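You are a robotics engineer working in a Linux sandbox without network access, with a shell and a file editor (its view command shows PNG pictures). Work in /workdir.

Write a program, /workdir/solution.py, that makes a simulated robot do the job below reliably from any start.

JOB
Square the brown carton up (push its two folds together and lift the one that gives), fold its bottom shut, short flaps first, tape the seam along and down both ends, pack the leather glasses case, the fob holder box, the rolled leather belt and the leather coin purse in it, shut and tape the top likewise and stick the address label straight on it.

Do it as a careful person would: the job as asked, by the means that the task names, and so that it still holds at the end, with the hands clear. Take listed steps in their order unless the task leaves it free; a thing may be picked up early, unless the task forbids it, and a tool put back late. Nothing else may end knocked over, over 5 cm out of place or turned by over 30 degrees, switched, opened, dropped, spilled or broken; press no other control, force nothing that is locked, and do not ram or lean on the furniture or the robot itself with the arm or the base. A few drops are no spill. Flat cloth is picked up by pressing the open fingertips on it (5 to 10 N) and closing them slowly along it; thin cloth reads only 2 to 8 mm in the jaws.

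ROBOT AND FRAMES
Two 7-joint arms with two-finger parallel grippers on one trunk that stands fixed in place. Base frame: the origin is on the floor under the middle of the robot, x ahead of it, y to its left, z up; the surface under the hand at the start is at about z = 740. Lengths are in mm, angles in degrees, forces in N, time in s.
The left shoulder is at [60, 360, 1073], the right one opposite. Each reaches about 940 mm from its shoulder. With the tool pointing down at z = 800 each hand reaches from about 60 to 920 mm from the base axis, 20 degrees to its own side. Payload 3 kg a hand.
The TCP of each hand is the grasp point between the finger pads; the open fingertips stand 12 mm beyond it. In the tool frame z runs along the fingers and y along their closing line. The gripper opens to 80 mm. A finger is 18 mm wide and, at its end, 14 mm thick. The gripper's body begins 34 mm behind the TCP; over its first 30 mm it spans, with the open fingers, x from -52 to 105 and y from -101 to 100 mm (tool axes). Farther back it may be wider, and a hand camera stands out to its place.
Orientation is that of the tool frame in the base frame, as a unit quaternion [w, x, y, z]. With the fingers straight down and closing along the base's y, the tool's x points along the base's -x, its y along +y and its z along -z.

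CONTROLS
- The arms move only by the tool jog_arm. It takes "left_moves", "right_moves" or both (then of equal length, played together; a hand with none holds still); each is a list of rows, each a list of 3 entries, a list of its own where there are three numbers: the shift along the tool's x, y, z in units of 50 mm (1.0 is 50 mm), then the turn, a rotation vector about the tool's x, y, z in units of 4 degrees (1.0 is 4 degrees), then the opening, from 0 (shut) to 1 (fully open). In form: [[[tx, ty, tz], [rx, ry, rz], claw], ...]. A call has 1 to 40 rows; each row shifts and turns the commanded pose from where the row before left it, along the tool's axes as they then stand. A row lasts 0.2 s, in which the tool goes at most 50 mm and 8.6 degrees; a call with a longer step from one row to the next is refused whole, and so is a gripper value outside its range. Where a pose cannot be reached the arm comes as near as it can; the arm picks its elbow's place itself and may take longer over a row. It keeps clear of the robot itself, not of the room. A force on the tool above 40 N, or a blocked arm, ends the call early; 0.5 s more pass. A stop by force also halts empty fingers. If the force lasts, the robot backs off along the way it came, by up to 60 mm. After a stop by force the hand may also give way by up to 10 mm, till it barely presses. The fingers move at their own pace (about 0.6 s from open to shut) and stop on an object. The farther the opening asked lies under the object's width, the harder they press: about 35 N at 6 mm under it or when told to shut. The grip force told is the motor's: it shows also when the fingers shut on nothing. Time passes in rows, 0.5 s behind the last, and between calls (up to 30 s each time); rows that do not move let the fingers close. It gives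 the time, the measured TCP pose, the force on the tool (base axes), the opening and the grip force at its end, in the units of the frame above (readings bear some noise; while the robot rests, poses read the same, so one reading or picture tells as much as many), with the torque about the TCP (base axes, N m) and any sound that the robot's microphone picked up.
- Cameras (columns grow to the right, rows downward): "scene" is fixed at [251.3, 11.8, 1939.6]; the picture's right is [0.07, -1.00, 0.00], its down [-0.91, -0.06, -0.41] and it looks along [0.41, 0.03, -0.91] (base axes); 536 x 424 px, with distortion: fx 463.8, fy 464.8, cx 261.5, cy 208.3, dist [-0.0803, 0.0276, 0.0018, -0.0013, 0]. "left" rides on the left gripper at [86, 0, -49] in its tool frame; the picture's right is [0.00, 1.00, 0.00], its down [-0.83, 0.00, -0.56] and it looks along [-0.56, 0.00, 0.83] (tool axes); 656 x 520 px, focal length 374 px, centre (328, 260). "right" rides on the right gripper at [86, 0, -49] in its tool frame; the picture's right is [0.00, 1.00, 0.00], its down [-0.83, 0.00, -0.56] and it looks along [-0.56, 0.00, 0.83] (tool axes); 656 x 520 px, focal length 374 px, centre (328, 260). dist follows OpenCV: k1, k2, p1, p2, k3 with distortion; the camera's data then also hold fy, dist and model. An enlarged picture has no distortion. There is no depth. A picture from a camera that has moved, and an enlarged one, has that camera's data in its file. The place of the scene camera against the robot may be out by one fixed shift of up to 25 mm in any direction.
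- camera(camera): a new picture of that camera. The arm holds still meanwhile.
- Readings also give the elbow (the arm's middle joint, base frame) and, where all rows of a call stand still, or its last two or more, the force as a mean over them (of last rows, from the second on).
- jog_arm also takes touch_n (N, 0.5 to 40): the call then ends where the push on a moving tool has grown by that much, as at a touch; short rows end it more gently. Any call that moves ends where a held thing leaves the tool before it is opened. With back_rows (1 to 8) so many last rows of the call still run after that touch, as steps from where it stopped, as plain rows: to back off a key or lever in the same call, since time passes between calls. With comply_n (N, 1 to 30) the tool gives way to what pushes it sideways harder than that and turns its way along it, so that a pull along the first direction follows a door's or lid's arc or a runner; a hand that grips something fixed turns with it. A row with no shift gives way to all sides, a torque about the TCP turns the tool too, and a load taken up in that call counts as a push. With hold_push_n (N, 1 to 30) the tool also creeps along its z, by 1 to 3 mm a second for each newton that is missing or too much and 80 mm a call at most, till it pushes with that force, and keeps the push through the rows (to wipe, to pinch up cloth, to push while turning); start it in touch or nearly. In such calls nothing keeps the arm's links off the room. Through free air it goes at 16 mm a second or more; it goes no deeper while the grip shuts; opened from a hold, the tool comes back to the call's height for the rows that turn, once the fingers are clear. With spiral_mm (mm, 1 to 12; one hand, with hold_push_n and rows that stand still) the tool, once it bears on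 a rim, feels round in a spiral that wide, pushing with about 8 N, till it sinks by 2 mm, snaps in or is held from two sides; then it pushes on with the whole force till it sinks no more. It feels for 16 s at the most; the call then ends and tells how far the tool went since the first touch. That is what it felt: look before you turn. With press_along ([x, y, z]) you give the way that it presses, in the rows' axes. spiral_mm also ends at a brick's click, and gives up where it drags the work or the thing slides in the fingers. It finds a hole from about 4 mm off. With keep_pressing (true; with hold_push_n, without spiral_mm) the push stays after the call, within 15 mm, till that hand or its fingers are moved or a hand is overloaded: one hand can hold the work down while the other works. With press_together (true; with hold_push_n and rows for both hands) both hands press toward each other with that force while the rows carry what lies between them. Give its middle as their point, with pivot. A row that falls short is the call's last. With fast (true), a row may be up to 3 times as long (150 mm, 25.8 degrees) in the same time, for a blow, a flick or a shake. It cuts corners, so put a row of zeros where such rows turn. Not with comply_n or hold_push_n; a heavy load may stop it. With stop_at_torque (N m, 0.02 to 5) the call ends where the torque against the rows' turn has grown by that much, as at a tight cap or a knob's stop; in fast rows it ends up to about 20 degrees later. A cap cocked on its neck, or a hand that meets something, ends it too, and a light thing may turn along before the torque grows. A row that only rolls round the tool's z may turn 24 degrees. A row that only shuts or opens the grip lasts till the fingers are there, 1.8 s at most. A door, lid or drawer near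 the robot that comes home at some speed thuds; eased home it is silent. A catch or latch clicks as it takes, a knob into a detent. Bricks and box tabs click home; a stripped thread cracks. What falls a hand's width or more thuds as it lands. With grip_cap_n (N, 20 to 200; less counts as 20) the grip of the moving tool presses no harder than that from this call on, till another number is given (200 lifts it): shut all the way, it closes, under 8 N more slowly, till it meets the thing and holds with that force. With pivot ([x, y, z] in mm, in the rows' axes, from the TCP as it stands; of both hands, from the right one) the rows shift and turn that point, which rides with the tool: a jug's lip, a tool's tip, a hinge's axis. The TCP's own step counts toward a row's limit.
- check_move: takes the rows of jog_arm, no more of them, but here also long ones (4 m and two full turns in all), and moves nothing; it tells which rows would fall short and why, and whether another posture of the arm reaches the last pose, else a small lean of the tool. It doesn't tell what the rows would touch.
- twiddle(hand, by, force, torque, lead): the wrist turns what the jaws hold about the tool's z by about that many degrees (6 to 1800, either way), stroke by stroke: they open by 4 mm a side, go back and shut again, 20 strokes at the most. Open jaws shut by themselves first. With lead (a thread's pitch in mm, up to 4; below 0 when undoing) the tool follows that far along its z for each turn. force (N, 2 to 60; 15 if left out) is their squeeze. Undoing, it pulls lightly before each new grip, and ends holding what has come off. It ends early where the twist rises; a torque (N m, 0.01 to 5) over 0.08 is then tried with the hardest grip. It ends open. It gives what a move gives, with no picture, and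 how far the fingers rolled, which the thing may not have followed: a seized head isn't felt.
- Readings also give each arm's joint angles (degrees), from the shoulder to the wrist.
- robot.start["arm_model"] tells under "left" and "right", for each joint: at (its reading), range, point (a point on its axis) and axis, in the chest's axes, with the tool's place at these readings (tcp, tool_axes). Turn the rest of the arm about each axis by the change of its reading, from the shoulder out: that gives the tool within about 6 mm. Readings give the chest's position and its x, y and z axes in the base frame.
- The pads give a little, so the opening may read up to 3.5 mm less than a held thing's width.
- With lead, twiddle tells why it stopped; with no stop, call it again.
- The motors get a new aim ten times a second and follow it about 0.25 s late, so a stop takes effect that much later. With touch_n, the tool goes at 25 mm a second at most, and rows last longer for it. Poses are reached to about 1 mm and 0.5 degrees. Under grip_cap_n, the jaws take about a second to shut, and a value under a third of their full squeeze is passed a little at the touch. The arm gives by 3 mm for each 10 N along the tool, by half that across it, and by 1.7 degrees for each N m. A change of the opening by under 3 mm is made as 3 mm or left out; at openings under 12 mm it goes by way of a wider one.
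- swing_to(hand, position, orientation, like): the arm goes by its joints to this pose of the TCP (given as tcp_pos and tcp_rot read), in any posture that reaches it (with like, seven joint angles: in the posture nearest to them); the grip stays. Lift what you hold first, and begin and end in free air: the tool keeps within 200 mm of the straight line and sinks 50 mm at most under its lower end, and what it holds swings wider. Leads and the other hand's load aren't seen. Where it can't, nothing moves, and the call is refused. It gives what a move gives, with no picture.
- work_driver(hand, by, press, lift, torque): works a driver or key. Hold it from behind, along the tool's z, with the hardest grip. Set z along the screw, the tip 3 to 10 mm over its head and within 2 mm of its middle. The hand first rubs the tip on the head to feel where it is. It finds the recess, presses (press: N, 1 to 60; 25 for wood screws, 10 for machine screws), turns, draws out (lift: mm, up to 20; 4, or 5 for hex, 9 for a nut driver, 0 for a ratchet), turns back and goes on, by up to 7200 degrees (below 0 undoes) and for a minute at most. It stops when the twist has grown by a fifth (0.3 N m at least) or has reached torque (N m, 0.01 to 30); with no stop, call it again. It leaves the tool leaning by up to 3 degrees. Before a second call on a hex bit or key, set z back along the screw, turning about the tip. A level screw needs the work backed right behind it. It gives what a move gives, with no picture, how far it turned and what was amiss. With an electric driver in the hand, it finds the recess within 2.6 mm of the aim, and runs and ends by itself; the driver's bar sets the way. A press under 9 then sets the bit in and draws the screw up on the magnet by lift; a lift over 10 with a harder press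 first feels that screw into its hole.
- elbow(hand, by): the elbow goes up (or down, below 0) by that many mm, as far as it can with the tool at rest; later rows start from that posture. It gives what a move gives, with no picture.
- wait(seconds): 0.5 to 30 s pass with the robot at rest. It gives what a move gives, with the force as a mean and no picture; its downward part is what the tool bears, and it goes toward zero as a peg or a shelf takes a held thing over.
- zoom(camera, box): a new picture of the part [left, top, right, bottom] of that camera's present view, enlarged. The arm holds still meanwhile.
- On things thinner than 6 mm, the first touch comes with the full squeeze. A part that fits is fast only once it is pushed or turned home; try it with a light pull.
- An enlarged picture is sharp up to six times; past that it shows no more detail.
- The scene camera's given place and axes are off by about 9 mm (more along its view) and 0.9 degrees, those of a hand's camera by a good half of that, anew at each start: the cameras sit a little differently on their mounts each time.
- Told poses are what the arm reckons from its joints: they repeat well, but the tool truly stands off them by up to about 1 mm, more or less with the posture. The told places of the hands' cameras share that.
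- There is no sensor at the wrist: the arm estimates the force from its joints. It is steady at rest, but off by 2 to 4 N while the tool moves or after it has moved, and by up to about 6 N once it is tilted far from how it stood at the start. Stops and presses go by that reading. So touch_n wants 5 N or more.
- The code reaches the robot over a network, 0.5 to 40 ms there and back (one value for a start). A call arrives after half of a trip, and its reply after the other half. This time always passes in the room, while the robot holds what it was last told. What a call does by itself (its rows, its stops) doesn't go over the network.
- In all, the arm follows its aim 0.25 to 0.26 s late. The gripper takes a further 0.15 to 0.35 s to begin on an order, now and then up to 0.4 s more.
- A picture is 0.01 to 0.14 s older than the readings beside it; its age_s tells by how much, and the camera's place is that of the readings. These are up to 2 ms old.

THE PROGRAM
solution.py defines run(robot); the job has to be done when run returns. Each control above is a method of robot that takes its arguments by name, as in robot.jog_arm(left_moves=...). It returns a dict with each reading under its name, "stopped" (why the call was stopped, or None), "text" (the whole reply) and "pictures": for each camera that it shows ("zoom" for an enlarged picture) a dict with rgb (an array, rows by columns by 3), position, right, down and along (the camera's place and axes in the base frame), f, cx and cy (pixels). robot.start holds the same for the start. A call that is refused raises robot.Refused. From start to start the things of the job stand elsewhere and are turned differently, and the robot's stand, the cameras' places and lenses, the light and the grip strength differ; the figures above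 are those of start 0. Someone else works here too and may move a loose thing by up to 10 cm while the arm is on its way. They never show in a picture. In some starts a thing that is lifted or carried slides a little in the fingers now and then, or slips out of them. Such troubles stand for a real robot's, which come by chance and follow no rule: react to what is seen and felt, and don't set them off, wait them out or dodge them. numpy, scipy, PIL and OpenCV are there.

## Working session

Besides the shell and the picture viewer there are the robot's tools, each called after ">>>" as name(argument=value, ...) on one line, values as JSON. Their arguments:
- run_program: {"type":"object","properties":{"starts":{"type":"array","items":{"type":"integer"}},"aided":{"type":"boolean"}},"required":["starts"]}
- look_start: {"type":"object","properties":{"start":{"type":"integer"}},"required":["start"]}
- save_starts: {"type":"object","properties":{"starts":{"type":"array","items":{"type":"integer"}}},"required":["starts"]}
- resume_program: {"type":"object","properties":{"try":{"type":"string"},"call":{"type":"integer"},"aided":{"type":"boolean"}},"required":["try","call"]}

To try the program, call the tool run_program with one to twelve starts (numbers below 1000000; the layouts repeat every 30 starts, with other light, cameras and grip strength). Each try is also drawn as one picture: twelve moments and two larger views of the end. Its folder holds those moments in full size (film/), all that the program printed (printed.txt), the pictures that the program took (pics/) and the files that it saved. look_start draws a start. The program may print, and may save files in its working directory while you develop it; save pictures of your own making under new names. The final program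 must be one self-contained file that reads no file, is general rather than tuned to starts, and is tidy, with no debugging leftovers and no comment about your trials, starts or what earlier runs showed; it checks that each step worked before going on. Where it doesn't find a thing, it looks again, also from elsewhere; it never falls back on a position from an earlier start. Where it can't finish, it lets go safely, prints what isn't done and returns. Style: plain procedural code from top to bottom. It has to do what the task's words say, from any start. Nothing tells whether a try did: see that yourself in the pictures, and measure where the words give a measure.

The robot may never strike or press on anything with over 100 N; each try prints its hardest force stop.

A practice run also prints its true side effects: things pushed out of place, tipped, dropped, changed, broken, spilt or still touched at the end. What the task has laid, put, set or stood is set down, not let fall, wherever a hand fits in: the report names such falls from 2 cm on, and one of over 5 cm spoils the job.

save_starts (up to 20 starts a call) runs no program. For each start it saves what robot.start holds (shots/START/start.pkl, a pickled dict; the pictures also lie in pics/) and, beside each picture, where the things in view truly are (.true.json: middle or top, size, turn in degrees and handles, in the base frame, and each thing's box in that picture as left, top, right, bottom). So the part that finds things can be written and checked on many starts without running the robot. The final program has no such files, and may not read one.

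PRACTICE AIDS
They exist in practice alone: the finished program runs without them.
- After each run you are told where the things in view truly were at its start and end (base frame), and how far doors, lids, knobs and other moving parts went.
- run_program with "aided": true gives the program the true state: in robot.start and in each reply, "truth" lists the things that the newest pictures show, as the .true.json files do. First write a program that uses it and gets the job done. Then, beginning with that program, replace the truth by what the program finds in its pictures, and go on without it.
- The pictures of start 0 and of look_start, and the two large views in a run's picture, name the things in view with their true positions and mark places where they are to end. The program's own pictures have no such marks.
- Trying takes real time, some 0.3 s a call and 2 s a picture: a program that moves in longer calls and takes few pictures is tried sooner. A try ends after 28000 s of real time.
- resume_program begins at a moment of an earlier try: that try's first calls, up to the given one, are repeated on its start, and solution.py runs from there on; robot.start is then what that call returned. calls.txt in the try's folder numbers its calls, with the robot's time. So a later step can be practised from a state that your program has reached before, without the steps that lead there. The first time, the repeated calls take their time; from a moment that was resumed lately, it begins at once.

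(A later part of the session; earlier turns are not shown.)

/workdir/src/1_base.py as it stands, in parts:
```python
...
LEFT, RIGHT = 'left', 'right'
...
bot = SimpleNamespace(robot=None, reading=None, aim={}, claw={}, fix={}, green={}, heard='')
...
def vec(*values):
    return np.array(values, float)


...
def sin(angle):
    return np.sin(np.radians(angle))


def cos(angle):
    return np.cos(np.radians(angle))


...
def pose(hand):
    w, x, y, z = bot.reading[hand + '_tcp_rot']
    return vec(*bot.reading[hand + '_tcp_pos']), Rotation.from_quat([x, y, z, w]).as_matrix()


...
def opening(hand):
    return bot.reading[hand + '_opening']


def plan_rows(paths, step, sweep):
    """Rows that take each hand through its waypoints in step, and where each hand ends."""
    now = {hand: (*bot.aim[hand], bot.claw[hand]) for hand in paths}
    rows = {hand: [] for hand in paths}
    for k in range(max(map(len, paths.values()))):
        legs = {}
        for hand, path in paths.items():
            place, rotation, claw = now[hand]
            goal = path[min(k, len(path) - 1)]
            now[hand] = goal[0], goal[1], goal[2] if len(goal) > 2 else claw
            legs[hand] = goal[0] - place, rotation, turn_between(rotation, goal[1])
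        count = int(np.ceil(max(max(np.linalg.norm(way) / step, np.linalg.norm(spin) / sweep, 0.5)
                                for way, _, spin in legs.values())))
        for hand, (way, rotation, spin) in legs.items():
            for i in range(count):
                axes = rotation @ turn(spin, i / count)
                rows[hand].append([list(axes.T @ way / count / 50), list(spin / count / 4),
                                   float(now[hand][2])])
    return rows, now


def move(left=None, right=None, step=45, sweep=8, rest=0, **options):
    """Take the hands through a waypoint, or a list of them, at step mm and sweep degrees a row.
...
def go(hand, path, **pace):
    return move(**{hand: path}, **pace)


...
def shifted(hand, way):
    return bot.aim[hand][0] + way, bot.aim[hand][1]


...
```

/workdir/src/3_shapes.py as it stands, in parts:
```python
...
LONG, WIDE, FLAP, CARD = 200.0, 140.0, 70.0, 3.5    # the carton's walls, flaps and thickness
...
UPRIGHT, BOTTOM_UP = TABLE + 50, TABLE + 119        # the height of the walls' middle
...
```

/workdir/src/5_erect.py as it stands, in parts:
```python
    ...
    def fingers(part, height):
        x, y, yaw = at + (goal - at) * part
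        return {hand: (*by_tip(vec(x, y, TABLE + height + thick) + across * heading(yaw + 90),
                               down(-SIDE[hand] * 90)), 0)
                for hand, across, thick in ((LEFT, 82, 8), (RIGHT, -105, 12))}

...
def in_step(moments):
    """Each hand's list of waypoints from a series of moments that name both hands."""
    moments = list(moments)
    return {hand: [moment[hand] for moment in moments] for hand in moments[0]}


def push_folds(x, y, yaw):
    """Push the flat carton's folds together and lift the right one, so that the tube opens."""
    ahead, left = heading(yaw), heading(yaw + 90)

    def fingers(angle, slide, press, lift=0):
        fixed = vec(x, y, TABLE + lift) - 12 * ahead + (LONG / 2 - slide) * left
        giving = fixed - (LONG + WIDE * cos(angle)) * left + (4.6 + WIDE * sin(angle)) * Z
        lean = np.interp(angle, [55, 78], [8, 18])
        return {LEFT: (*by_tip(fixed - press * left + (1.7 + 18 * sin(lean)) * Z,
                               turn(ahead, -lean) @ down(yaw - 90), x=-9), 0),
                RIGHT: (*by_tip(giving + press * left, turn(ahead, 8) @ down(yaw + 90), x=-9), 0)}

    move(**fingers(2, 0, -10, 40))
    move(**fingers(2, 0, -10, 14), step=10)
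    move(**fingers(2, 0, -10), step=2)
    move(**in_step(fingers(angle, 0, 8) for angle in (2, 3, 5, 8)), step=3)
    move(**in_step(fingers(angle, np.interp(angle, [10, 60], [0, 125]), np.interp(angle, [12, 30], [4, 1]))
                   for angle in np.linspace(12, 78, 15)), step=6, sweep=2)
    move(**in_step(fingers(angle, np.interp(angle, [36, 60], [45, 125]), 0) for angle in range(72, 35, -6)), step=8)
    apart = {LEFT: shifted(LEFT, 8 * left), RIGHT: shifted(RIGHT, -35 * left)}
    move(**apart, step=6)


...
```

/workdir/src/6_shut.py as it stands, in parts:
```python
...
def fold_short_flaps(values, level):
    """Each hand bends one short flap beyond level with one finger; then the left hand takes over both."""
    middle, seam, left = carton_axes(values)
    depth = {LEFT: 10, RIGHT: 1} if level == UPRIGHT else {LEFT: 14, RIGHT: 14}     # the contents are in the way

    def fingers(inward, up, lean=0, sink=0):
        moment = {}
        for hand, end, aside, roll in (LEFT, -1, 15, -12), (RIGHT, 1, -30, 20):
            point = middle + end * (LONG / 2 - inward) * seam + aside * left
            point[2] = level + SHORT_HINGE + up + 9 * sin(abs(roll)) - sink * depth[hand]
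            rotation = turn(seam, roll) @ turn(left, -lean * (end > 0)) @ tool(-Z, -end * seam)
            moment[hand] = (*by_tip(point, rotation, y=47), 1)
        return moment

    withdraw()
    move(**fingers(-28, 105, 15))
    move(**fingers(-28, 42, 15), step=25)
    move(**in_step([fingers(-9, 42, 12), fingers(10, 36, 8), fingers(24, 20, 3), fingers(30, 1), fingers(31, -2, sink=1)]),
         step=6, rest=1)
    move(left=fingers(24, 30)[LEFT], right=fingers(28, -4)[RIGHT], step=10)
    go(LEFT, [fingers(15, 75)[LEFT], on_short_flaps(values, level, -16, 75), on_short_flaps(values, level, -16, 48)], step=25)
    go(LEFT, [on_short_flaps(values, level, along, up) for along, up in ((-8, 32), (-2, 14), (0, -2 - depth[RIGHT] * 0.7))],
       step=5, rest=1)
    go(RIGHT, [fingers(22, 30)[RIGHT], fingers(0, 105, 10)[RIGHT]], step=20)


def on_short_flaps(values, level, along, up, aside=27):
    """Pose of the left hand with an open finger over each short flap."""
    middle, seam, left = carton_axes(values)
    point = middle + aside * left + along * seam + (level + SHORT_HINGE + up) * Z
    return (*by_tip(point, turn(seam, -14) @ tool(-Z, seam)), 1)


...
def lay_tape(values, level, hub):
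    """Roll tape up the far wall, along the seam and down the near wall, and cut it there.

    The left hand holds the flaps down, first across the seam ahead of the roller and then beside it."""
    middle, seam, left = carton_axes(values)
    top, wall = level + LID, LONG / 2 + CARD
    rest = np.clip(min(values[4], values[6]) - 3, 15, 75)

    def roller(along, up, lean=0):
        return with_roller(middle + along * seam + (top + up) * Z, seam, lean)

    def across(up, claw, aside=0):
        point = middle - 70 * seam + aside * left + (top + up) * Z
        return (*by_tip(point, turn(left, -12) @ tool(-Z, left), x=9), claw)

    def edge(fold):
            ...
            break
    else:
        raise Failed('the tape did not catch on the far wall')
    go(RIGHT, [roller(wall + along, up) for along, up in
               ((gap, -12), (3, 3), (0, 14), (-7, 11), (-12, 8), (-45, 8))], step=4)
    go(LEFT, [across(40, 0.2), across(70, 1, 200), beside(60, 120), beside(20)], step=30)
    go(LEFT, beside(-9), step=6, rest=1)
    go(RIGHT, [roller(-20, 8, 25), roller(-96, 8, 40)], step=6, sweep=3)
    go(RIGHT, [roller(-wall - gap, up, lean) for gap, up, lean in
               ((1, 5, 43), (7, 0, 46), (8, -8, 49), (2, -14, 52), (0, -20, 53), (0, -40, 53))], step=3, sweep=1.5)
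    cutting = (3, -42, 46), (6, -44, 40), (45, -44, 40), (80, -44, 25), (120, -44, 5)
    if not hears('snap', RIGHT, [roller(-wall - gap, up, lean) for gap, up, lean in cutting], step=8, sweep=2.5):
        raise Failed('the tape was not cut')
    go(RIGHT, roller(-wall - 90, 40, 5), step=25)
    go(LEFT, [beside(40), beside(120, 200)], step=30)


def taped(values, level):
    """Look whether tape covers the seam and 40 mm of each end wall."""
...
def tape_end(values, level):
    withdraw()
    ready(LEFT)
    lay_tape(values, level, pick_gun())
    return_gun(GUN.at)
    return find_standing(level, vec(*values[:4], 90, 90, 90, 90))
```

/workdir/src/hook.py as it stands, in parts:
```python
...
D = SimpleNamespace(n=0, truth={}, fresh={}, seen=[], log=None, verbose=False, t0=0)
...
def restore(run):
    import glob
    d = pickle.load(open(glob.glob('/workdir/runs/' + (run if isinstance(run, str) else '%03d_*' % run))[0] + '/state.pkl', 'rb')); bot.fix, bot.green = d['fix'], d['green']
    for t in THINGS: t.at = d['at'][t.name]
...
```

```bash
cd /workdir; cat src/7_pack.py src/8_label.py src/hook.py dev/x4.py dev/mk.sh
```

```text
# ---------------------------------------------------------------- turning the carton over and packing it

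def turn_over(values):
    """Hold the long walls between the open fingertips of both hands and roll the carton upright."""
    start = vec(*values[:3])
    between, goal = vec(WORKPLACE[0], -3, 0), vec(*WORKPLACE)

    def hands(at, height, gap, roll=0, lean=14):
        middle, seam, left = carton_axes(at)
        moment = {}
        for hand, side in SIDE.items():
            rotation = turn(seam, side * lean) @ turn(left, roll) @ tool(-side * left, side * seam)
            point = middle + height * Z + side * (WIDE / 2 + CARD + gap + 9 * sin(lean)) * left
            moment[hand] = (*by_tip(point, rotation), 1)
        return moment

    low, squeeze = BOTTOM_UP - 20, -7
    ready(RIGHT)
    swing(LEFT, hands(start, 960, 60)[LEFT], [-3, 55, 15, 80, 52, 75, -130])
    swing(RIGHT, hands(start, 960, 60)[RIGHT], [1, 36, 19, 115, 105, 43, -150])
    move(**hands(start, 888, 15))
    move(**in_step([hands(start, 888, squeeze), hands(start, 896, squeeze), hands(between, 896, squeeze),
                    hands(between, 888, squeeze), hands(between, 888, 6)]), step=6)
    move(**hands(between, low, 6), step=15)
    move(**hands(between, low, squeeze), step=4, rest=1)
    move(**in_step([hands(between, low + 40, squeeze), hands(between, 925, squeeze, lean=0)]), step=15, sweep=4)
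    move(**in_step(hands(between, 925, squeeze, roll, 0) for roll in (60, 120, 180)), sweep=6)
    move(**in_step([hands(goal, 880, squeeze, 180, 0), hands(goal, UPRIGHT + 50, squeeze, 180)]), step=12, sweep=4)
    move(**hands(goal, UPRIGHT + 19, squeeze, 180), step=5, rest=1)
    move(**hands(goal, UPRIGHT + 19, 12, 180), step=6)
    move(**hands(goal, 980, 40, 180))
    return vec(*goal, 90, 0, 0, 0, 0)


def at_long_flaps(values, inward, up, lean):
    """Poses of both hands' shut fingertips, each at the long flap on its side."""
    middle, seam, left = carton_axes(values)
    moment = {}
    for hand, side in SIDE.items():
        point = middle + side * ((WIDE / 2 - inward) * left - 20 * seam) + (UPRIGHT + LONG_HINGE + up) * Z
        moment[hand] = (*by_tip(point, tool(-Z * cos(lean) - side * left * sin(lean), side * seam)), 0)
    return moment


def spread_flaps(values, most):
    """Bend both long top flaps outward to an angle. Gives the carton's values afterwards."""
    def tips(fold):
        radius = np.interp(-fold, [0, 90, 125], [55, 48, 42])
        return at_long_flaps(values, radius * sin(fold) + 9 * cos(fold), radius * cos(fold) - 4 * sin(fold), 20)

    inside = 22 + FLAP * sin(max(0, values[4], values[6]))
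    withdraw()
    move(**at_long_flaps(values, inside, 110, 20))
    move(**at_long_flaps(values, inside, 55, 20), step=12)
    move(**in_step(map(tips, np.linspace(0, most, 6))), step=6)
    move(**in_step([tips(most / 2), at_long_flaps(values, -15, 130, 20)]), step=15)
    return find_standing(UPRIGHT, vec(*values[:4], most / 2, values[5], most / 2, values[7]))


def raise_flaps(values, most):
    """Bend both spread flaps inward to an angle. Gives the carton's values afterwards."""
    def tips(fold):
        return at_long_flaps(values, 54 * sin(fold) - 11 * cos(fold), 54 * cos(fold) + 8 * sin(fold), 30)

    withdraw()
    move(**in_step([at_long_flaps(values, -92, 100, 30), at_long_flaps(values, -90, 12, 30)]), step=25)
    move(**in_step(map(tips, np.linspace(-70, most, 6))), step=6)
    move(**in_step([tips(-20), at_long_flaps(values, -55, 60, 30), at_long_flaps(values, -55, 130, 30)]), step=12)
    return find_standing(UPRIGHT, vec(*values[:4], -8, values[5], -8, values[7]))


def stand_flaps(values):
    """Make both long flaps rest just outside upright, where the short ones pass between them."""
    most = 20
    for _ in range(6):
        folds = values[[4, 6]]
        if folds.max() > -1:
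            values, most = spread_flaps(values, -55), most - 10
        elif folds.min() < -15:
            values = raise_flaps(values, most)
            most += max(0, -1.3 * (7 + values[[4, 6]].max()))
        else:
            return values
    raise Failed('the long flaps did not stay upright')


GRIP_DEPTH = 14             # how far the fingertips reach down an item's sides
CARRY = 945                 # the TCP's height at which a held item clears the spread flaps


def over_item(item, height):
    """The hand's pose with its fingertips at a height over an item's top, closing across its width."""
    yaw = -45 if item.period < 180 else wrap(item.at[2] + 70, 180) - 70
    return by_tip(vec(*item.at[:2], item.level + item.size[2] + height), down(yaw))


def see_item(item, around, reach, hidden):
    """Take a picture, and place an item that lies within reach of a point. Tells whether it was seen."""
    x, y = around[:2]
    picture = take(LEFT)
    for _ in range(2):
        at, quality = locate(item, [picture], (x - reach, x + reach, y - reach, y + reach), hidden)
        on_board = abs((at - BOARD.at) * vec(1, 1, 0) @ turn(Z, BOARD.at[2]))[:2] < (145, 100)
        level, item.level = item.level, BOARD_TOP if on_board.all() else TABLE
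        if level == item.level:
            break
    if quality > 0.7:
        item.at = at
    return quality > 0.7


def pick_item(item, hidden):
    """Find an item, follow it while the hand comes down, and lift it. Tells whether that worked."""
    for target, yaw in (BOARD.at[:2], 0), ((700, 200), -30), ((740, 450), 20), (BOARD.at[:2], -90):
        go(LEFT, (*look_pose(vec(*target, BOARD_TOP), yaw, 350), 1), rest=1)
        if see_item(item, target, 220, hidden):
            break
    else:
        raise Failed(f'the {item.name} was not found')
    for height in 90, 20, 20:
        aimed = item.at
        go(LEFT, over_item(item, height), rest=1)
        if not see_item(item, aimed, 60, hidden):
            break
        if height == 20 and np.linalg.norm((item.at - aimed)[:2]) < 4:
            if go(LEFT, over_item(item, -GRIP_DEPTH), step=6, touch_n=10):
                grip(LEFT, 0, grip_cap_n=22)
                if holds(item):
                    go(LEFT, shifted(LEFT, 50 * Z), step=15, rest=1)
                    return holds(item)
                grip(LEFT, 1)
            break
    back_off(LEFT, 60 * Z)
    return False


def holds(item):
    return -10 < opening(LEFT) - item.size[1] < 5


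def lower_item(item, values, along, floor):
    """Take the held item down into the carton as far as the hand fits, and let go of it there."""
    middle, seam, _ = carton_axes(values)
    rotation = down(values[2] - 180 * (along < 0))      # the camera has room only toward the middle

    def at(height):
        return middle + along * seam + height * Z, rotation

    place, held = bot.aim[LEFT]
    half_way = held @ turn(turn_between(held, rotation), 0.5)
    go(LEFT, [(vec(min(place[0], 760), place[1] - 30, CARRY), half_way), at(CARRY)], step=30)
    take(LEFT)
    lowest = max(floor + item.size[2] - GRIP_DEPTH + TIP - 1, 805)
    go(LEFT, at(lowest + 30), step=15)
    go(LEFT, at(lowest), step=5, rest=1)
    grip(LEFT, (item.size[1] + 9) / 80)
    go(LEFT, at(CARRY), step=15)
    take(LEFT)


def pack(values):
    floor = TABLE + 2 * CARD + 1
    carton = standing(UPRIGHT, *values)
    for item, along, below in (CASE, -7, 0), (FOB_BOX, -45, 30), (BELT, 38, 30), (PURSE, 42, 58):
        if not any(pick_item(item, carton) for _ in range(5)):
            raise Failed(f'the {item.name} could not be picked up')
        lower_item(item, values, along, floor + below)
    grip(LEFT, 1, grip_cap_n=200)


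# ---------------------------------------------------------------- labelling

FEEDER_PLACES = 600, 950, -580, -280
LABEL_ASIDE = 28            # from the seam to the label's middle


def on_label(at, back=0):
    """The hand's pose on the label's free tab, its pads in a plane through the peel bar."""
    along = heading(at[2])
    rotation = tool(along - Z, along + Z)
    return by_tip(vec(*at[:2], LABEL_TOP + 7) - 33 * along - (5 + back) * rotation[:, 2], rotation)


def see_label(region):
    at, quality = locate(LABEL, [take(RIGHT)], region)
    if quality > 1.0:
        LABEL.at = at
    return quality > 1.0


def peel_label():
    """Pinch the label's tab and draw the label off its feeder."""
    ready(RIGHT)
    for yaw in 0, -35, 35:
        go(RIGHT, look_pose(vec(770, -420, LABEL_TOP), yaw, 300), rest=1)
        if see_label(FEEDER_PLACES):
            break
    else:
        raise Failed('the label was not found')
    swing(RIGHT, on_label(LABEL.at, 180), [50, 60, -60, 110, 125, 35, -5])      # the elbow away from the wall
    for back in 110, 45, 45, 45:
        aimed = LABEL.at
        go(RIGHT, (*on_label(aimed, back), 0.7), step=25, rest=1)
        if not see_label(FEEDER_PLACES):
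            raise Failed('the label was lost from sight')
        if back == 45 and (abs(LABEL.at - aimed) < 2.5).all():
            break
    if not go(RIGHT, on_label(LABEL.at), step=5, touch_n=8):
        raise Failed('the hand touched the feeder')
    grip(RIGHT, 0)
    go(RIGHT, on_label(LABEL.at, 60), step=4)
    go(RIGHT, on_label(LABEL.at, 180), step=15, rest=1)
    take(RIGHT)


def stick_label(values):
    """Lay the label down from its far end, hold it while the fingers leave it, and press it on all over."""
    middle, seam, left = carton_axes(values)
    spot = middle + LABEL_ASIDE * left + (UPRIGHT + LID) * Z

    def laying(along, up, claw=0):
        return spot + (along + 6) * seam + up * Z, tool(seam - Z, seam + Z), claw

    def pressing(along, up, aside=0):
        rotation = turn(left, 15) @ tool(-Z, -left)
        return (*by_tip(spot + along * seam + aside * left + up * Z, rotation, x=9), 0.35)

    go(RIGHT, (vec(620, -250, CLEAR), tool(-Z, seam)), step=25)
    swing(RIGHT, laying(-30, 210), [18, 28, 16, 115, -101, 28, -147])
    go(RIGHT, laying(-10, 120), step=20, rest=2)
    take(RIGHT)
    go(RIGHT, [laying(along, up) for along, up in ((-10, 97), (-15, 87), (-30, 72), (-42, 52), (-50, 30))], step=4, rest=1)
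    take(RIGHT)
    swing(LEFT, pressing(45, 200, 200), [10, 10, 1, 115, 0, 50, -170])
    go(LEFT, [pressing(70, 60, 80), pressing(52, 14)], step=25)
    go(LEFT, pressing(48, -7), step=5, rest=1)
    grip(RIGHT, 0.3)
    go(RIGHT, [laying(-70, 30, 0.3), laying(-90, 40, 0.3), laying(-110, 60, 0.3)], step=4)
    take(RIGHT)
    go(RIGHT, [shifted(RIGHT, 20 * Z - 90 * left), shifted(RIGHT, 120 * Z - 260 * left)])
    for along in 23, 0, -23, -46:
        go(LEFT, [pressing(along + 23, 12), pressing(along, 20), pressing(along, -6)], step=8, rest=1)
    go(LEFT, pressing(-46, 60), step=20)


def labelled(values):
    """Look how far the label on the carton's top is turned against the seam."""
    x, y = values[:2]
    withdraw()
    ready(LEFT)
    go(LEFT, look_pose(vec(x, y, UPRIGHT + LID), 0, 260, -10), rest=1)
    LABEL.level = UPRIGHT + LID
    at, quality = locate(LABEL, [take(LEFT)], (x - 80, x + 80, y - 60, y + 60))
    return quality > 1.0 and abs(at[2] - values[2]) < 4


# ================================================================ development hooks (never in the final build)
import pickle, os, time, sys
from PIL import Image
np.set_printoptions(precision=1, suppress=True, linewidth=170)
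D = SimpleNamespace(n=0, truth={}, fresh={}, seen=[], log=None, verbose=False, t0=0)
def log(*a):
    print(*a, file=D.log); D.log.flush()
def note(r):
    if r.get('truth') is not None and r.get('pictures'):
        D.seen = []
        for t in r['truth']:
            n = t['name'].replace('brown carton ', ''); D.truth[n] = D.fresh[n] = t; D.seen.append(n)
_command, _move, _take, _swing = command, move, take, swing
def command(name, **kw):
    D.n += 1
    r = _command(name, **kw); note(r)
    odd = [l[:170] for l in r['text'].split('\n') if 'heard' in l or 'reach' in l or 'stopped' in l]
    if r.get('right_elbow') is not None and r['right_elbow'][1] < -455: log('  ! elbow', D.n, r['right_elbow'])
    if odd and name != 'check_move': log('  !', D.n, odd)
    return r
def caller():
    f = sys._getframe(2)
    while f.f_code.co_name in ('go', 'hears', 'grip', 'move', 'ready', 'overhead', 'take', 'swing', 'split') or f.f_code.co_name.startswith('<'): f = f.f_back
    return '%s:%d' % (f.f_code.co_name, f.f_lineno)
def margin(h):
    q = np.array(bot.reading[h + '_joint angles']); lo = np.array([-164, -99, -164, 6, -164, -33, -209]); hi = np.array([164, 99, 164, 174, 164, 179, 119])
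    return np.minimum(q - lo, hi - q).min()
def hands(left, right): return {h: p if isinstance(p, list) else [p] for h, p in ((LEFT, left), (RIGHT, right)) if p is not None}
def move(left=None, right=None, **pace):
    who = caller(); paths = hands(left, right)
    try: done = _move(left, right, **pace)
    except Failed:
        log('  FAIL', who, *[np.round(bot.reading[h + '_joint angles']).astype(int) for h in paths], *[pose(h)[0] for h in paths], 'F', *[force(h) for h in paths]); raise
    for h in paths:
        e = pose(h)[0] - bot.aim[h][0]; m = margin(h)
        if D.verbose or np.linalg.norm(e) > 2.5 or m < 4 or not done:
            log('%d %s %s (%.0f %.0f %.0f) e(%.0f %.0f %.0f) F(%.0f %.0f %.0f) o%.0f' % (D.n, who, h[0], *pose(h)[0], *e, *force(h), opening(h)), np.round(bot.reading[h + '_joint angles']).astype(int) if m < 8 else '')
    return done
def take(camera):
    p = _take(camera)
    pickle.dump(dict(pic=vars(p), who=caller(), truth={n: D.truth[n] for n in D.seen}, fix=bot.fix, reading={k: v for k, v in bot.reading.items() if k not in ('pictures', 'truth', 'arm_model')}), open('p_%03d.pkl' % D.n, 'wb'))
    return p
def joints(): log('  q', *[np.round(bot.reading[h + '_joint angles']).astype(int) for h in SIDE])
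def state(tag=''):
    o = []
    for n in D.seen:
        t = D.truth[n]
        if 'now' in t and abs(t['now']) > 1.5 and (n not in ('left wall', 'right wall') or 'back wall' not in D.seen): o.append('%s=%d' % (''.join(w[0] for w in n.split()), t['now']))
        elif n == 'brown carton': o.append('@%d,%d,%d y%s t%s' % (*t['centre'], t.get('yaw'), t.get('tilt')))
    log('  ##', D.n, tag, ' '.join(sorted(o)))
def peek(name, c=(680, 0, 800), rad=260):
    if not hasattr(D, 'scene'): D.scene = (bot.robot.start.get('pictures') or {}).get('scene') or command('camera', camera='scene')['pictures']['scene']
    q = D.scene; d = vec(*c) - q['position']; u = vec(q['cx'], q['cy']) + q['f'] * vec(d @ q['right'], d @ q['down']) / (d @ q['along']); k = min(211, rad * q['f'] / np.linalg.norm(d)) * vec(1.26, 1)
    u = np.clip(u, k, vec(536, 424) - k); r = command('zoom', camera='scene', box=[int(e) for e in (*(u - k), *(u + k))])
    Image.fromarray(np.uint8(next(iter(r['pictures'].values()))['rgb'])).save('s_%s.png' % name); state(name)
def snap(h, name): Image.fromarray(take(h).rgb).save('s_%s.png' % name)
def keep():
    pickle.dump(dict(fix=bot.fix, green=bot.green, at={t.name: t.at for t in THINGS}), open('state.pkl', 'wb'))
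def restore(run):
    import glob
    d = pickle.load(open(glob.glob('/workdir/runs/' + (run if isinstance(run, str) else '%03d_*' % run))[0] + '/state.pkl', 'rb')); bot.fix, bot.green = d['fix'], d['green']
    for t in THINGS: t.at = d['at'][t.name]
THINGS = BOARD, GUN, LABEL, CASE, FOB_BOX, BELT, PURSE
TN = {'order board': 'order board', 'tape gun': 'red tape gun', 'address label': 'address label', 'glasses case': 'leather glasses case', 'fob holder box': 'fob holder box', 'belt': 'rolled leather belt', 'coin purse': 'leather coin purse'}
_locate, _find_lying, _find_standing = locate, find_lying, find_standing
def locate(item, *a, **k):
    at, q = _locate(item, *a, **k); t = D.truth.get(TN[item.name])
    log('  see', D.n, item.name, at, 'q%.1f' % q, *(['err', vec(*(at[:2] - t['centre'][:2]), wrap(at[2] - t['yaw'] - (90 if item in (BOARD, LABEL) else 0), item.period) * (item is not BELT))] if t else []))
    return at, q
def find_lying(*a, **k):
    v = _find_lying(*a, **k); t = D.truth.get('brown carton'); keep()
    log('  see', D.n, 'lying', v, 'q%.1f' % bot.quality, *(['err', v - vec(*t['centre'][:2], t['yaw'] + 90, 180 - D.truth['back wall']['now'])] if t and 'back wall' in D.truth else []))
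    return v
def find_standing(*a, **k):
    D.fresh = {}; v = _find_standing(*a, **k); t = D.fresh; keep(); o = []
    for a, b in (('brown carton', 'back wall'), ('left wall', 'right wall')):
        if a in t and b in t: o = ['err', v[:2] - (vec(*t[a]['centre']) + t[b]['centre'])[:2] / 2]
    if 'brown carton' in t: o += ['yaw %.1f' % wrap(v[2] - t['brown carton']['yaw'], 180)]
    if 'back wall' in t: o += ['ang %.0f' % (180 - t['back wall']['now'])]
    log('  see', D.n, 'standing', np.round(v).astype(int), 'q%.1f' % bot.quality, *o, *['%s=%d' % (''.join(w[0] for w in n.split()[:2]), t[n]['now']) for n in sorted(t) if 'flap' in n and abs(t[n]['now']) > 2])
    return v
_gun_slid, _taped = gun_slid, taped
def gun_slid(hub):
    d = _gun_slid(hub); log('  slip', D.n, bot.quality); return d
def taped(v, level):
    n = D.n; ok = _taped(v, level); log('  taped', D.n, ok, bot.quality.astype(int))
    import glob
    middle, seam, left = carton_axes(v); tag = 'T' if level == UPRIGHT else 'B'
    for f, e, name in zip(sorted(glob.glob('p_*.pkl'))[-2:], (1, -1), ('far', 'near')):
        rectify(SimpleNamespace(**pickle.load(open(f, 'rb'))['pic']), middle + (level + LID) * Z + e * 103.5 * seam, e * left, -Z, name + tag, k=2)
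    return ok
def dev_begin(robot):
    D.log = open('log.txt', 'w'); D.t0 = time.time()
    bot.robot, bot.reading = robot, robot.start; note(robot.start)
    for h in SIDE:
        bot.aim[h] = pose(h); bot.claw[h] = 0 if robot.start[h + '_gripper_force'] > 5 else min(1, opening(h) / 80)
    bot.fix = {c: np.zeros(6) for c in SIDE}
def run(robot):
    dev_begin(robot)
    try: main()
    except Failed as e:
        log('FAILED', e); peek('fail', rad=400)
    log('real s %.0f robot s %.0f calls %d' % (time.time() - D.t0, bot.reading['t'], D.n))
_move1 = move
def stepwise(on=True):
    """split every move into one call per waypoint, with a log line and truth for each"""
    global move
    def split(left=None, right=None, **pace):
        paths = hands(left, right)
        for k in range(max(map(len, paths.values()))):
            if not _move1(**{h: p[min(k, len(p) - 1)] for h, p in paths.items()}, **pace): return False
            if on == 2: command('camera', camera='scene'); state()
        return True
    move = split if on else _move1; D.verbose = bool(on)
def dry(fn, *a, **k):
    """run a step without moving: collect its waypoints and give them to check_move"""
    global move, take, swing
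    saved = move, take, swing, dict(bot.aim), dict(bot.claw); seq = {h: [] for h in SIDE}; who = []
    def rec(left=None, right=None, **pace):
        paths = hands(left, right); n = max(map(len, paths.values()))
        for i in sorted({*range(0, n, max(1, n // 3)), n - 1}):
            for h in SIDE:
                if h in paths: bot.aim[h] = paths[h][min(i, len(paths[h]) - 1)][:2]
                seq[h].append(bot.aim[h])
            who.append(caller())
    move = rec; take = lambda h: None; swing = lambda h, g, j: rec(**{h: g})
    try: fn(*a, **k)
    finally: move, take, swing, bot.aim, bot.claw = saved
    rows, _ = plan_rows({h: s[:40] for h, s in seq.items()}, 1e4, 1e4)
    r = command('check_move', **{h + '_moves': rows[h] for h in SIDE})
    return r['text'], who
from scipy.optimize import nnls
def gjk(a, b):
    if np.linalg.norm(a.mean(0) - b.mean(0)) > 330: return 200.
    d = (a[:, None] - b[None]).reshape(-1, 3); w, _ = nnls(np.vstack([d.T, 3e3 * np.ones(len(d))]), vec(0, 0, 0, 3e3), maxiter=2000)
    return np.linalg.norm(w @ d / w.sum())
def fine_hand(p, R, claw):
    o = {'slab': np.vstack([block(38, 200, -36, -34), block(52, 204, -85, -60), block(62, 120, -104, -100)]), 'box': block(24, 30, -82, -46, -41), 'cam': block(30, 26, -81, -47, 90), 'arm': block(60, 26, -100, -80, 55), 'wrist': drum(46, -260, -104)[::1]}
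    for s in 1, -1: o['f%d' % s] = np.vstack([block(18, 14, 10, 12, 0, s * (claw * 40 + 7)), block(21, 26, -34, -20, 0, s * (claw * 40 + 13))])
    return {k: v @ R.T + p for k, v in o.items()}
def clearance(L, R_):
    a, b = fine_hand(*L), fine_hand(*R_)
    if getattr(D, 'gun', 0):
        for k, v in dict(roll=drum(56, -29, 29, *HUB[:2]), handle=HANDLE, head=block(120, 50, -29, 29, 95, -40)).items(): b[k] = (v - GUN_GRIP[0]) @ GUN_GRIP[1] @ R_[1].T + R_[0]
    return min((gjk(u, v), i, j) for i, u in a.items() for j, v in b.items())
def offline(fn, *a, **k):
    """run a step on paper: least hand-to-hand clearance of each move"""
    global move, take, swing
    saved = move, take, swing, dict(bot.aim), dict(bot.claw)
    def rec(left=None, right=None, **pace):
        paths = hands(left, right); best = (999,)
        for i in range(max(map(len, paths.values()))):
            old = dict(bot.aim)
            for h in paths:
                g = paths[h][min(i, len(paths[h]) - 1)]; bot.aim[h] = g[:2]; bot.claw[h] = g[2] if len(g) > 2 else bot.claw[h]
            for f in (.25, .5, .75, 1):
                st = [(old[h][0] + f * (bot.aim[h][0] - old[h][0]), old[h][1] @ turn(turn_between(old[h][1], bot.aim[h][1]), f), bot.claw[h]) for h in SIDE]
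                best = min(best, (*clearance(*st), i + f))
        if best[0] < 40: print('%s gap %.0f L.%s R.%s at %.2f' % (caller(), *best))
        return True
    move = rec; take = lambda h: None; swing = lambda h, g, j: rec(**{h: g})
    try: fn(*a, **k)
    finally: move, take, swing, bot.aim, bot.claw = saved
def rectify(p, origin, u, v, name, size=(160, 130), k=3):
    g = origin + np.stack(np.meshgrid(np.arange(-size[0] / 2, size[0] / 2, 1 / k), np.arange(-15, size[1] - 15, 1 / k)), -1) @ np.array([u, v])
    im = cv2.remap(p.rgb, np.float32(project(p, g)), None, cv2.INTER_CUBIC)
    for d in range(0, size[1] - 15, 10): cv2.line(im, (0, (d + 15) * k), (30 if d % 50 else 70, (d + 15) * k), (0, 255, 255), 1)
    Image.fromarray(im).save('s_%s.png' % name)
def main():
    survey(); keep()
    v=stand_up(*open_carton())
    v=square_carton(v)
    v=shut_end(v,BOTTOM_UP); peek('1shut')
    v=tape_end(v,BOTTOM_UP); taped(v,BOTTOM_UP)
    withdraw(); ready(LEFT)
    v=find_standing(UPRIGHT,turn_over(v))
    v=spread_flaps(v,-122)
    ready(RIGHT); ready(LEFT)
    pack(v); peek('2packed',rad=200)
    v=stand_flaps(find_standing(UPRIGHT,v))
    v=shut_end(v,UPRIGHT); peek('3shut',rad=200)
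    v=tape_end(v,UPRIGHT); taped(v,UPRIGHT)
    withdraw(); ready(LEFT)
    peel_label(); stick_label(v); log(labelled(v)); peek('4end',rad=150)
#!/bin/bash
# dev build: src parts + hook + experiment -> solution.py
cd /workdir; cat src/[0-9]_*.py src/hook.py "$@" > solution.py; python3 -m py_compile solution.py
```

```bash
cd /workdir; ls dev; ls runs | tail -20; df -h . | tail -1
```

```text
b.sh
e1.py
e10.py
e11.py
e12.py
e13.py
e14.py
e15.py
e16.py
e17.py
e18.py
e19.py
e2.py
e3.py
e4.py
e4b.py
e5.py
e6.py
e7.py
e8.py
e9.py
e9b.py
geo.py
insp.py
kin.py
lib.py
mk.sh
off.py
paper.py
pics.py
show.py
tp.py
x1.py
x2.py
x3.py
x4.py
079_start4
080_start4
081_start4
082_start4
083_start4
084_start4
085_start4
086_start4
087_start4
088_start0
088_start1
088_start6
089_start1
090_start1
091_start0
091_start1
091_start6
092_start1
093_start1
094_start1
/dev/vda        252G  3.0G   79G   4% /
```

```bash
cd /workdir; cat dev/x3.py; cat dev/show.py dev/pics.py; cat runs/094_start1/log.txt | tail -60
```

```text
def gun(tag):
    command('camera',camera='scene'); t=D.truth['red tape gun']; p,R=pose(RIGHT); A=R@GUN_GRIP[1].T; c=p-A@GUN_GRIP[0]
    log(tag,'foot',t.get('foot_top_z')[0]+18-909,'F',force(RIGHT),'o',opening(RIGHT),bot.reading['right_gripper_force'],D.truth['brown carton']['centre'])
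def main():
    restore('091_start1')
    v=vec(655,-31,-4,88,41,89,44,89); middle,seam,left=carton_axes(v); top,wall=BOTTOM_UP+LID,103.5
    def roller(along, up, lean=0): return with_roller(middle + along * seam + (top + up) * Z, seam, lean)
    bot.aim[RIGHT]=roller(wall-45,8); bot.aim[LEFT]=bot.aim[LEFT][0]-9*Z,bot.aim[LEFT][1]
    grip(RIGHT,0,grip_cap_n=100); gun('cap'); grip(RIGHT,0,grip_cap_n=200)
    go(RIGHT, [roller(-20, 8, 25), roller(-96, 8, 40)], step=6, sweep=3); gun('top')
    for g,u,l in (10, 8, 43), (24, 4, 46), (20, -8, 50), (8, -8, 53),(4, -8, 53),(0, -8, 53),(-4, -8, 53),(-8, -8, 53), (-8, -14, 53), (-8, -20, 53), (-8, -30, 53), (-8, -36, 53):
        go(RIGHT,roller(-wall-g,u,l),step=3,sweep=1.5,rest=2); gun((g,u))
#!/usr/bin/env python3
"""show.py [-r run[_startN]] [-t lines] [-c cols] [-s scale] [-g regex] names... : logs + montage of the last run (all its starts)"""
import sys,glob,os,argparse,re
sys.path.insert(0,'/workdir/tmp'); from mont import mont
a=argparse.ArgumentParser(); a.add_argument('-r'); a.add_argument('-g'); a.add_argument('-c',type=int,default=3); a.add_argument('-s',type=float,default=.7); a.add_argument('-q',action='store_true'); a.add_argument('-t',type=int,default=60); a.add_argument('n',nargs='*'); a=a.parse_args()
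r=a.r or max(os.path.basename(p)[:3] for p in glob.glob('/workdir/runs/[0-9]*'))
ds=sorted(glob.glob('/workdir/runs/'+(r if '_' in r else r+'_*'))); fs=[]
for d in ds:
    print('==',os.path.basename(d))
    if not a.q and os.path.exists(d+'/log.txt'):
        L=[re.sub(r' \(the readings.*|; the commanded pose.*','',re.sub(r'(?<=\S) +',' ',l.rstrip()))[:200] for l in open(d+'/log.txt') if not a.g or re.search(a.g,l)]
        print('\n'.join(L[-a.t:]))
    fs+=[f for n in a.n or ['*'] for f in sorted(glob.glob(d+'/s_'+n+'.png'))]
if fs: mont(fs,'/workdir/tmp/m.png',a.c,a.s,labels=[f.split('/')[-2][4:]+' '+os.path.basename(f)[2:-4] for f in fs])
#!/usr/bin/env python3
"""pics.py [-r run] [-c cols] [-s scale] [first [last]] : montage of the hand pictures of a run"""
import sys,glob,os,argparse,pickle
from PIL import Image
sys.path.insert(0,'/workdir/tmp'); from mont import mont
a=argparse.ArgumentParser(); a.add_argument('-r'); a.add_argument('-c',type=int,default=3); a.add_argument('-s',type=float,default=.55); a.add_argument('n',nargs='*',type=int); a=a.parse_args()
d=sorted(glob.glob('/workdir/runs/%s'%((a.r or '')+'*'*('_' not in (a.r or '')))),key=lambda p:int(os.path.basename(p).split('_')[0]))[-1]
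fs=sorted(glob.glob(d+'/p_*.pkl')); num=lambda f:int(f.split('p_')[-1][:-4]); lo,hi=(a.n+[0,9999][len(a.n):])[:2]
fs=[f for f in fs if (lo<=num(f)<=hi if len(a.n)<3 else num(f) in a.n)]; P=[pickle.load(open(f,'rb')) for f in fs]
mont([Image.fromarray(p['pic']['rgb']) for p in P],'/workdir/tmp/m.png',a.c,a.s,labels=['%d %s'%(num(f),p['who']) for f,p in zip(fs,P)])
1 main:1417 r (745 -37 1102) e(-2 0 5) F(0 2 8) o22 
cap foot 17.0 F [0.  2.4 7.6] o 22.0 22.1 [661.0, 43.0, 859.0]
3 main:1417 r (745 -37 1102) e(-2 0 5) F(0 2 8) o22 
  ! 4 ['heard: rip, rip, rip, rip, rip']
  ! 5 ['heard: rip']
top foot 12.0 F [0.4 0.2 4.2] o 22.3 21.9 [661.0, 43.0, 859.0]
(10, 8) foot 7.0 F [ 1.7 -0.4 -2. ] o 22.1 22.0 [661.0, 43.0, 859.0]
(24, 4) foot 2.0 F [ 0.4 -0.1 -1.8] o 22.1 21.8 [661.0, 43.0, 859.0]
(20, -8) foot -9.0 F [-0.9  0.5 -2.7] o 22.1 21.9 [661.0, 43.0, 859.0]
13 main:1420 r (418 -16 1034) e(-2 -1 -2) F(-3 -1 -3) o22 [  30  -14    8  154  137   42 -206]
(8, -8) foot -13.0 F [-3.3 -0.8 -2.8] o 22.1 22.4 [661.0, 43.0, 859.0]
15 main:1420 r (422 -16 1034) e(-2 -1 -2) F(-3 1 -3) o23 [  30  -14    8  153  136   43 -205]
(4, -8) foot -16.0 F [-3.3  0.6 -2.9] o 22.6 22.2 [662.0, 43.0, 859.0]
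17 main:1420 r (426 -16 1034) e(-3 -1 -1) F(-3 0 -1) o23 [  29  -13    8  153  136   43 -205]
(0, -8) foot -19.0 F [-2.8  0.2 -1.3] o 23.0 21.9 [662.0, 43.0, 859.0]
  ! 19 ['heard: rip']
19 main:1420 r (429 -17 1034) e(-3 -1 -2) F(-3 -0 -2) o24 [  29  -13    8  152  135   43 -205]
(-4, -8) foot -22.0 F [-3.2 -0.4 -2.5] o 23.5 22.6 [662.0, 43.0, 859.0]
21 main:1420 r (433 -16 1034) e(-3 -1 -2) F(-3 0 -3) o24 [  29  -12    8  152  134   43 -204]
(-8, -8) foot -25.0 F [-3.3  0.5 -2.9] o 24.1 21.8 [662.0, 43.0, 859.0]
23 main:1420 r (434 -16 1028) e(-3 -1 -1) F(-2 -0 -2) o24 [  29  -11    8  152  135   44 -206]
(-8, -14) foot -31.0 F [-2.5 -0.3 -1.8] o 24.2 22.1 [662.0, 43.0, 859.0]
25 main:1420 r (434 -17 1022) e(-2 -1 -2) F(-2 0 -3) o24 [  28  -10    8  152  135   44 -206]
(-8, -20) foot -38.0 F [-1.6  0.3 -2.7] o 24.2 21.9 [662.0, 43.0, 859.0]
  ! 27 ['heard: rip']
27 main:1420 r (434 -17 1012) e(-2 -1 -1) F(-3 1 -2) o24 [  24   -9   12  152  136   46 -208]
(-8, -30) foot -47.0 F [-3.   1.  -2.1] o 24.2 21.8 [662.0, 43.0, 859.0]
29 main:1420 r (434 -17 1006) e(-2 -1 -1) F(-2 0 -3) o24 [  16   -9   20  152  137   48 -208]
(-8, -36) foot -54.0 F [-1.9  0.4 -2.9] o 24.2 22.0 [662.0, 43.0, 859.0]
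real s 57 robot s 356 calls 30
```

```bash
cd /workdir; python3 - <<'E'
import re
def sub(f,a,b):
    s=open(f).read(); assert s.count(a)==1,(f,a,s.count(a)); open(f,'w').write(s.replace(a,b))
# 1 push_folds
sub('src/5_erect.py',"""        giving = fixed - (LONG + WIDE * cos(angle)) * left + (4.6 + WIDE * sin(angle)) * Z
""","""        giving = fixed - (LONG + WIDE * cos(angle)) * left + (min(4.6, 1.8 + angle / 10) + WIDE * sin(angle)) * Z
""")
sub('src/5_erect.py',"""    move(**in_step(fingers(angle, np.interp(angle, [10, 60], [0, 125]), np.interp(angle, [12, 30], [4, 1]))
                   for angle in np.linspace(12, 78, 15)), step=6, sweep=2)
    move(**in_step(fingers(angle, np.interp(angle, [36, 60], [45, 125]), 0) for angle in range(72, 35, -6)), step=8)
    apart = {LEFT: shifted(LEFT, 8 * left), RIGHT: shifted(RIGHT, -35 * left)}
    move(**apart, step=6)
""","""    if (lag(LEFT) - lag(RIGHT)) @ left > 6:
        move(**in_step(fingers(angle, np.interp(angle, [10, 60], [0, 125]), np.interp(angle, [12, 30], [4, 1]))
                       for angle in np.linspace(12, 78, 15)), step=6, sweep=2)
        move(**in_step(fingers(angle, np.interp(angle, [36, 60], [45, 125]), 0) for angle in range(72, 35, -6)), step=8)
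    move(shifted(LEFT, 10 * left), shifted(RIGHT, -35 * left), step=6)
""")
sub('src/1_base.py',"""def plan_rows(""","""def lag(hand):
    \"\"\"How far something holds a hand off its aim; the arm gives by a millimetre for 2 to 3 N.\"\"\"
    return pose(hand)[0] - bot.aim[hand][0]


def plan_rows(""")
# 2 short flaps
sub('src/6_shut.py',"""    def fingers(inward, up, lean=0, sink=0):
        moment = {}
        for hand, end, aside, roll in (LEFT, -1, 15, -12), (RIGHT, 1, -30, 20):
""","""    def fingers(inward, up, lean=0, sink=0, aside=0):
        moment = {}
        for hand, end, roll in (LEFT, -1, -15), (RIGHT, 1, 20):
""")
sub('src/6_shut.py',"""    move(left=fingers(24, 30)[LEFT], right=fingers(28, -4)[RIGHT], step=10)
    go(LEFT, [fingers(15, 75)[LEFT], on_short_flaps(values, level, -16, 75), on_short_flaps(values, level, -16, 48)], step=25)
""","""    move(fingers(30, -3)[LEFT], [fingers(22, 32)[RIGHT], fingers(22, 32, aside=-30)[RIGHT]], step=10)
    go(RIGHT, fingers(28, -4, aside=-30)[RIGHT], step=5)
    go(LEFT, fingers(24, 30)[LEFT], step=10)
    go(LEFT, [fingers(15, 75, aside=15)[LEFT], on_short_flaps(values, level, -16, 75),
              on_short_flaps(values, level, -16, 48)], step=25)
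""")
sub('src/6_shut.py',"""[fingers(22, 30)[RIGHT], fingers(0, 105, 10)[RIGHT]]""","""[fingers(22, 30, aside=-30)[RIGHT], fingers(0, 105, 10, aside=-30)[RIGHT]]""")
# 3 near wall
sub('src/6_shut.py',"""    go(RIGHT, [roller(-wall - gap, up, lean) for gap, up, lean in
               ((1, 5, 43), (7, 0, 46), (8, -8, 49), (2, -14, 52), (0, -20, 53), (0, -40, 53))], step=3, sweep=1.5)
    cutting = (3, -42, 46), (6, -44, 40), (45, -44, 40), (80, -44, 25), (120, -44, 5)
""","""    go(RIGHT, [roller(-wall - gap, up, lean) for gap, up, lean in
               ((10, 8, 43), (24, 4, 46), (20, -6, 50), (8, -7, 53), (-2, -9, 53), (-5, -16, 53))], step=3, sweep=1.5, rest=1)
    sag = 5 + 6 * max(0, opening(RIGHT) - handle)       # the gun yields by prying the fingers open
    go(RIGHT, roller(-wall + 5, sag - 46, 53), step=3, rest=1)
    cutting = (3, -38, 48), (7, -41, 40), (45, -44, 40), (80, -44, 25), (120, -44, 5)
""")
sub('src/6_shut.py',"""    rest = np.clip(min(values[4], values[6]) - 3, 15, 75)
""","""    rest, handle = np.clip(min(values[4], values[6]) - 3, 15, 75), opening(RIGHT)
""")
E
cat > dev/x3.py <<'E'
def main():
    restore('091_start1')
    v=vec(655,-31,-4,88,41,89,44,89)
    D.verbose=True
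    v=tape_end(v,BOTTOM_UP); D.verbose=False; taped(v,BOTTOM_UP)
E
dev/mk.sh dev/x3.py; sed -n '118,126p' runs/091_start1/calls.txt | cut -c1-150
```

```text
118 269.1 s swing_to
119 271.2 s swing_to
120 271.2 s camera
121 271.3 s camera
122 271.8 s zoom
123 273.5 s jog_arm
124 275.5 s swing_to
125 278.8 s swing_to
126 280.1 s jog_arm
```

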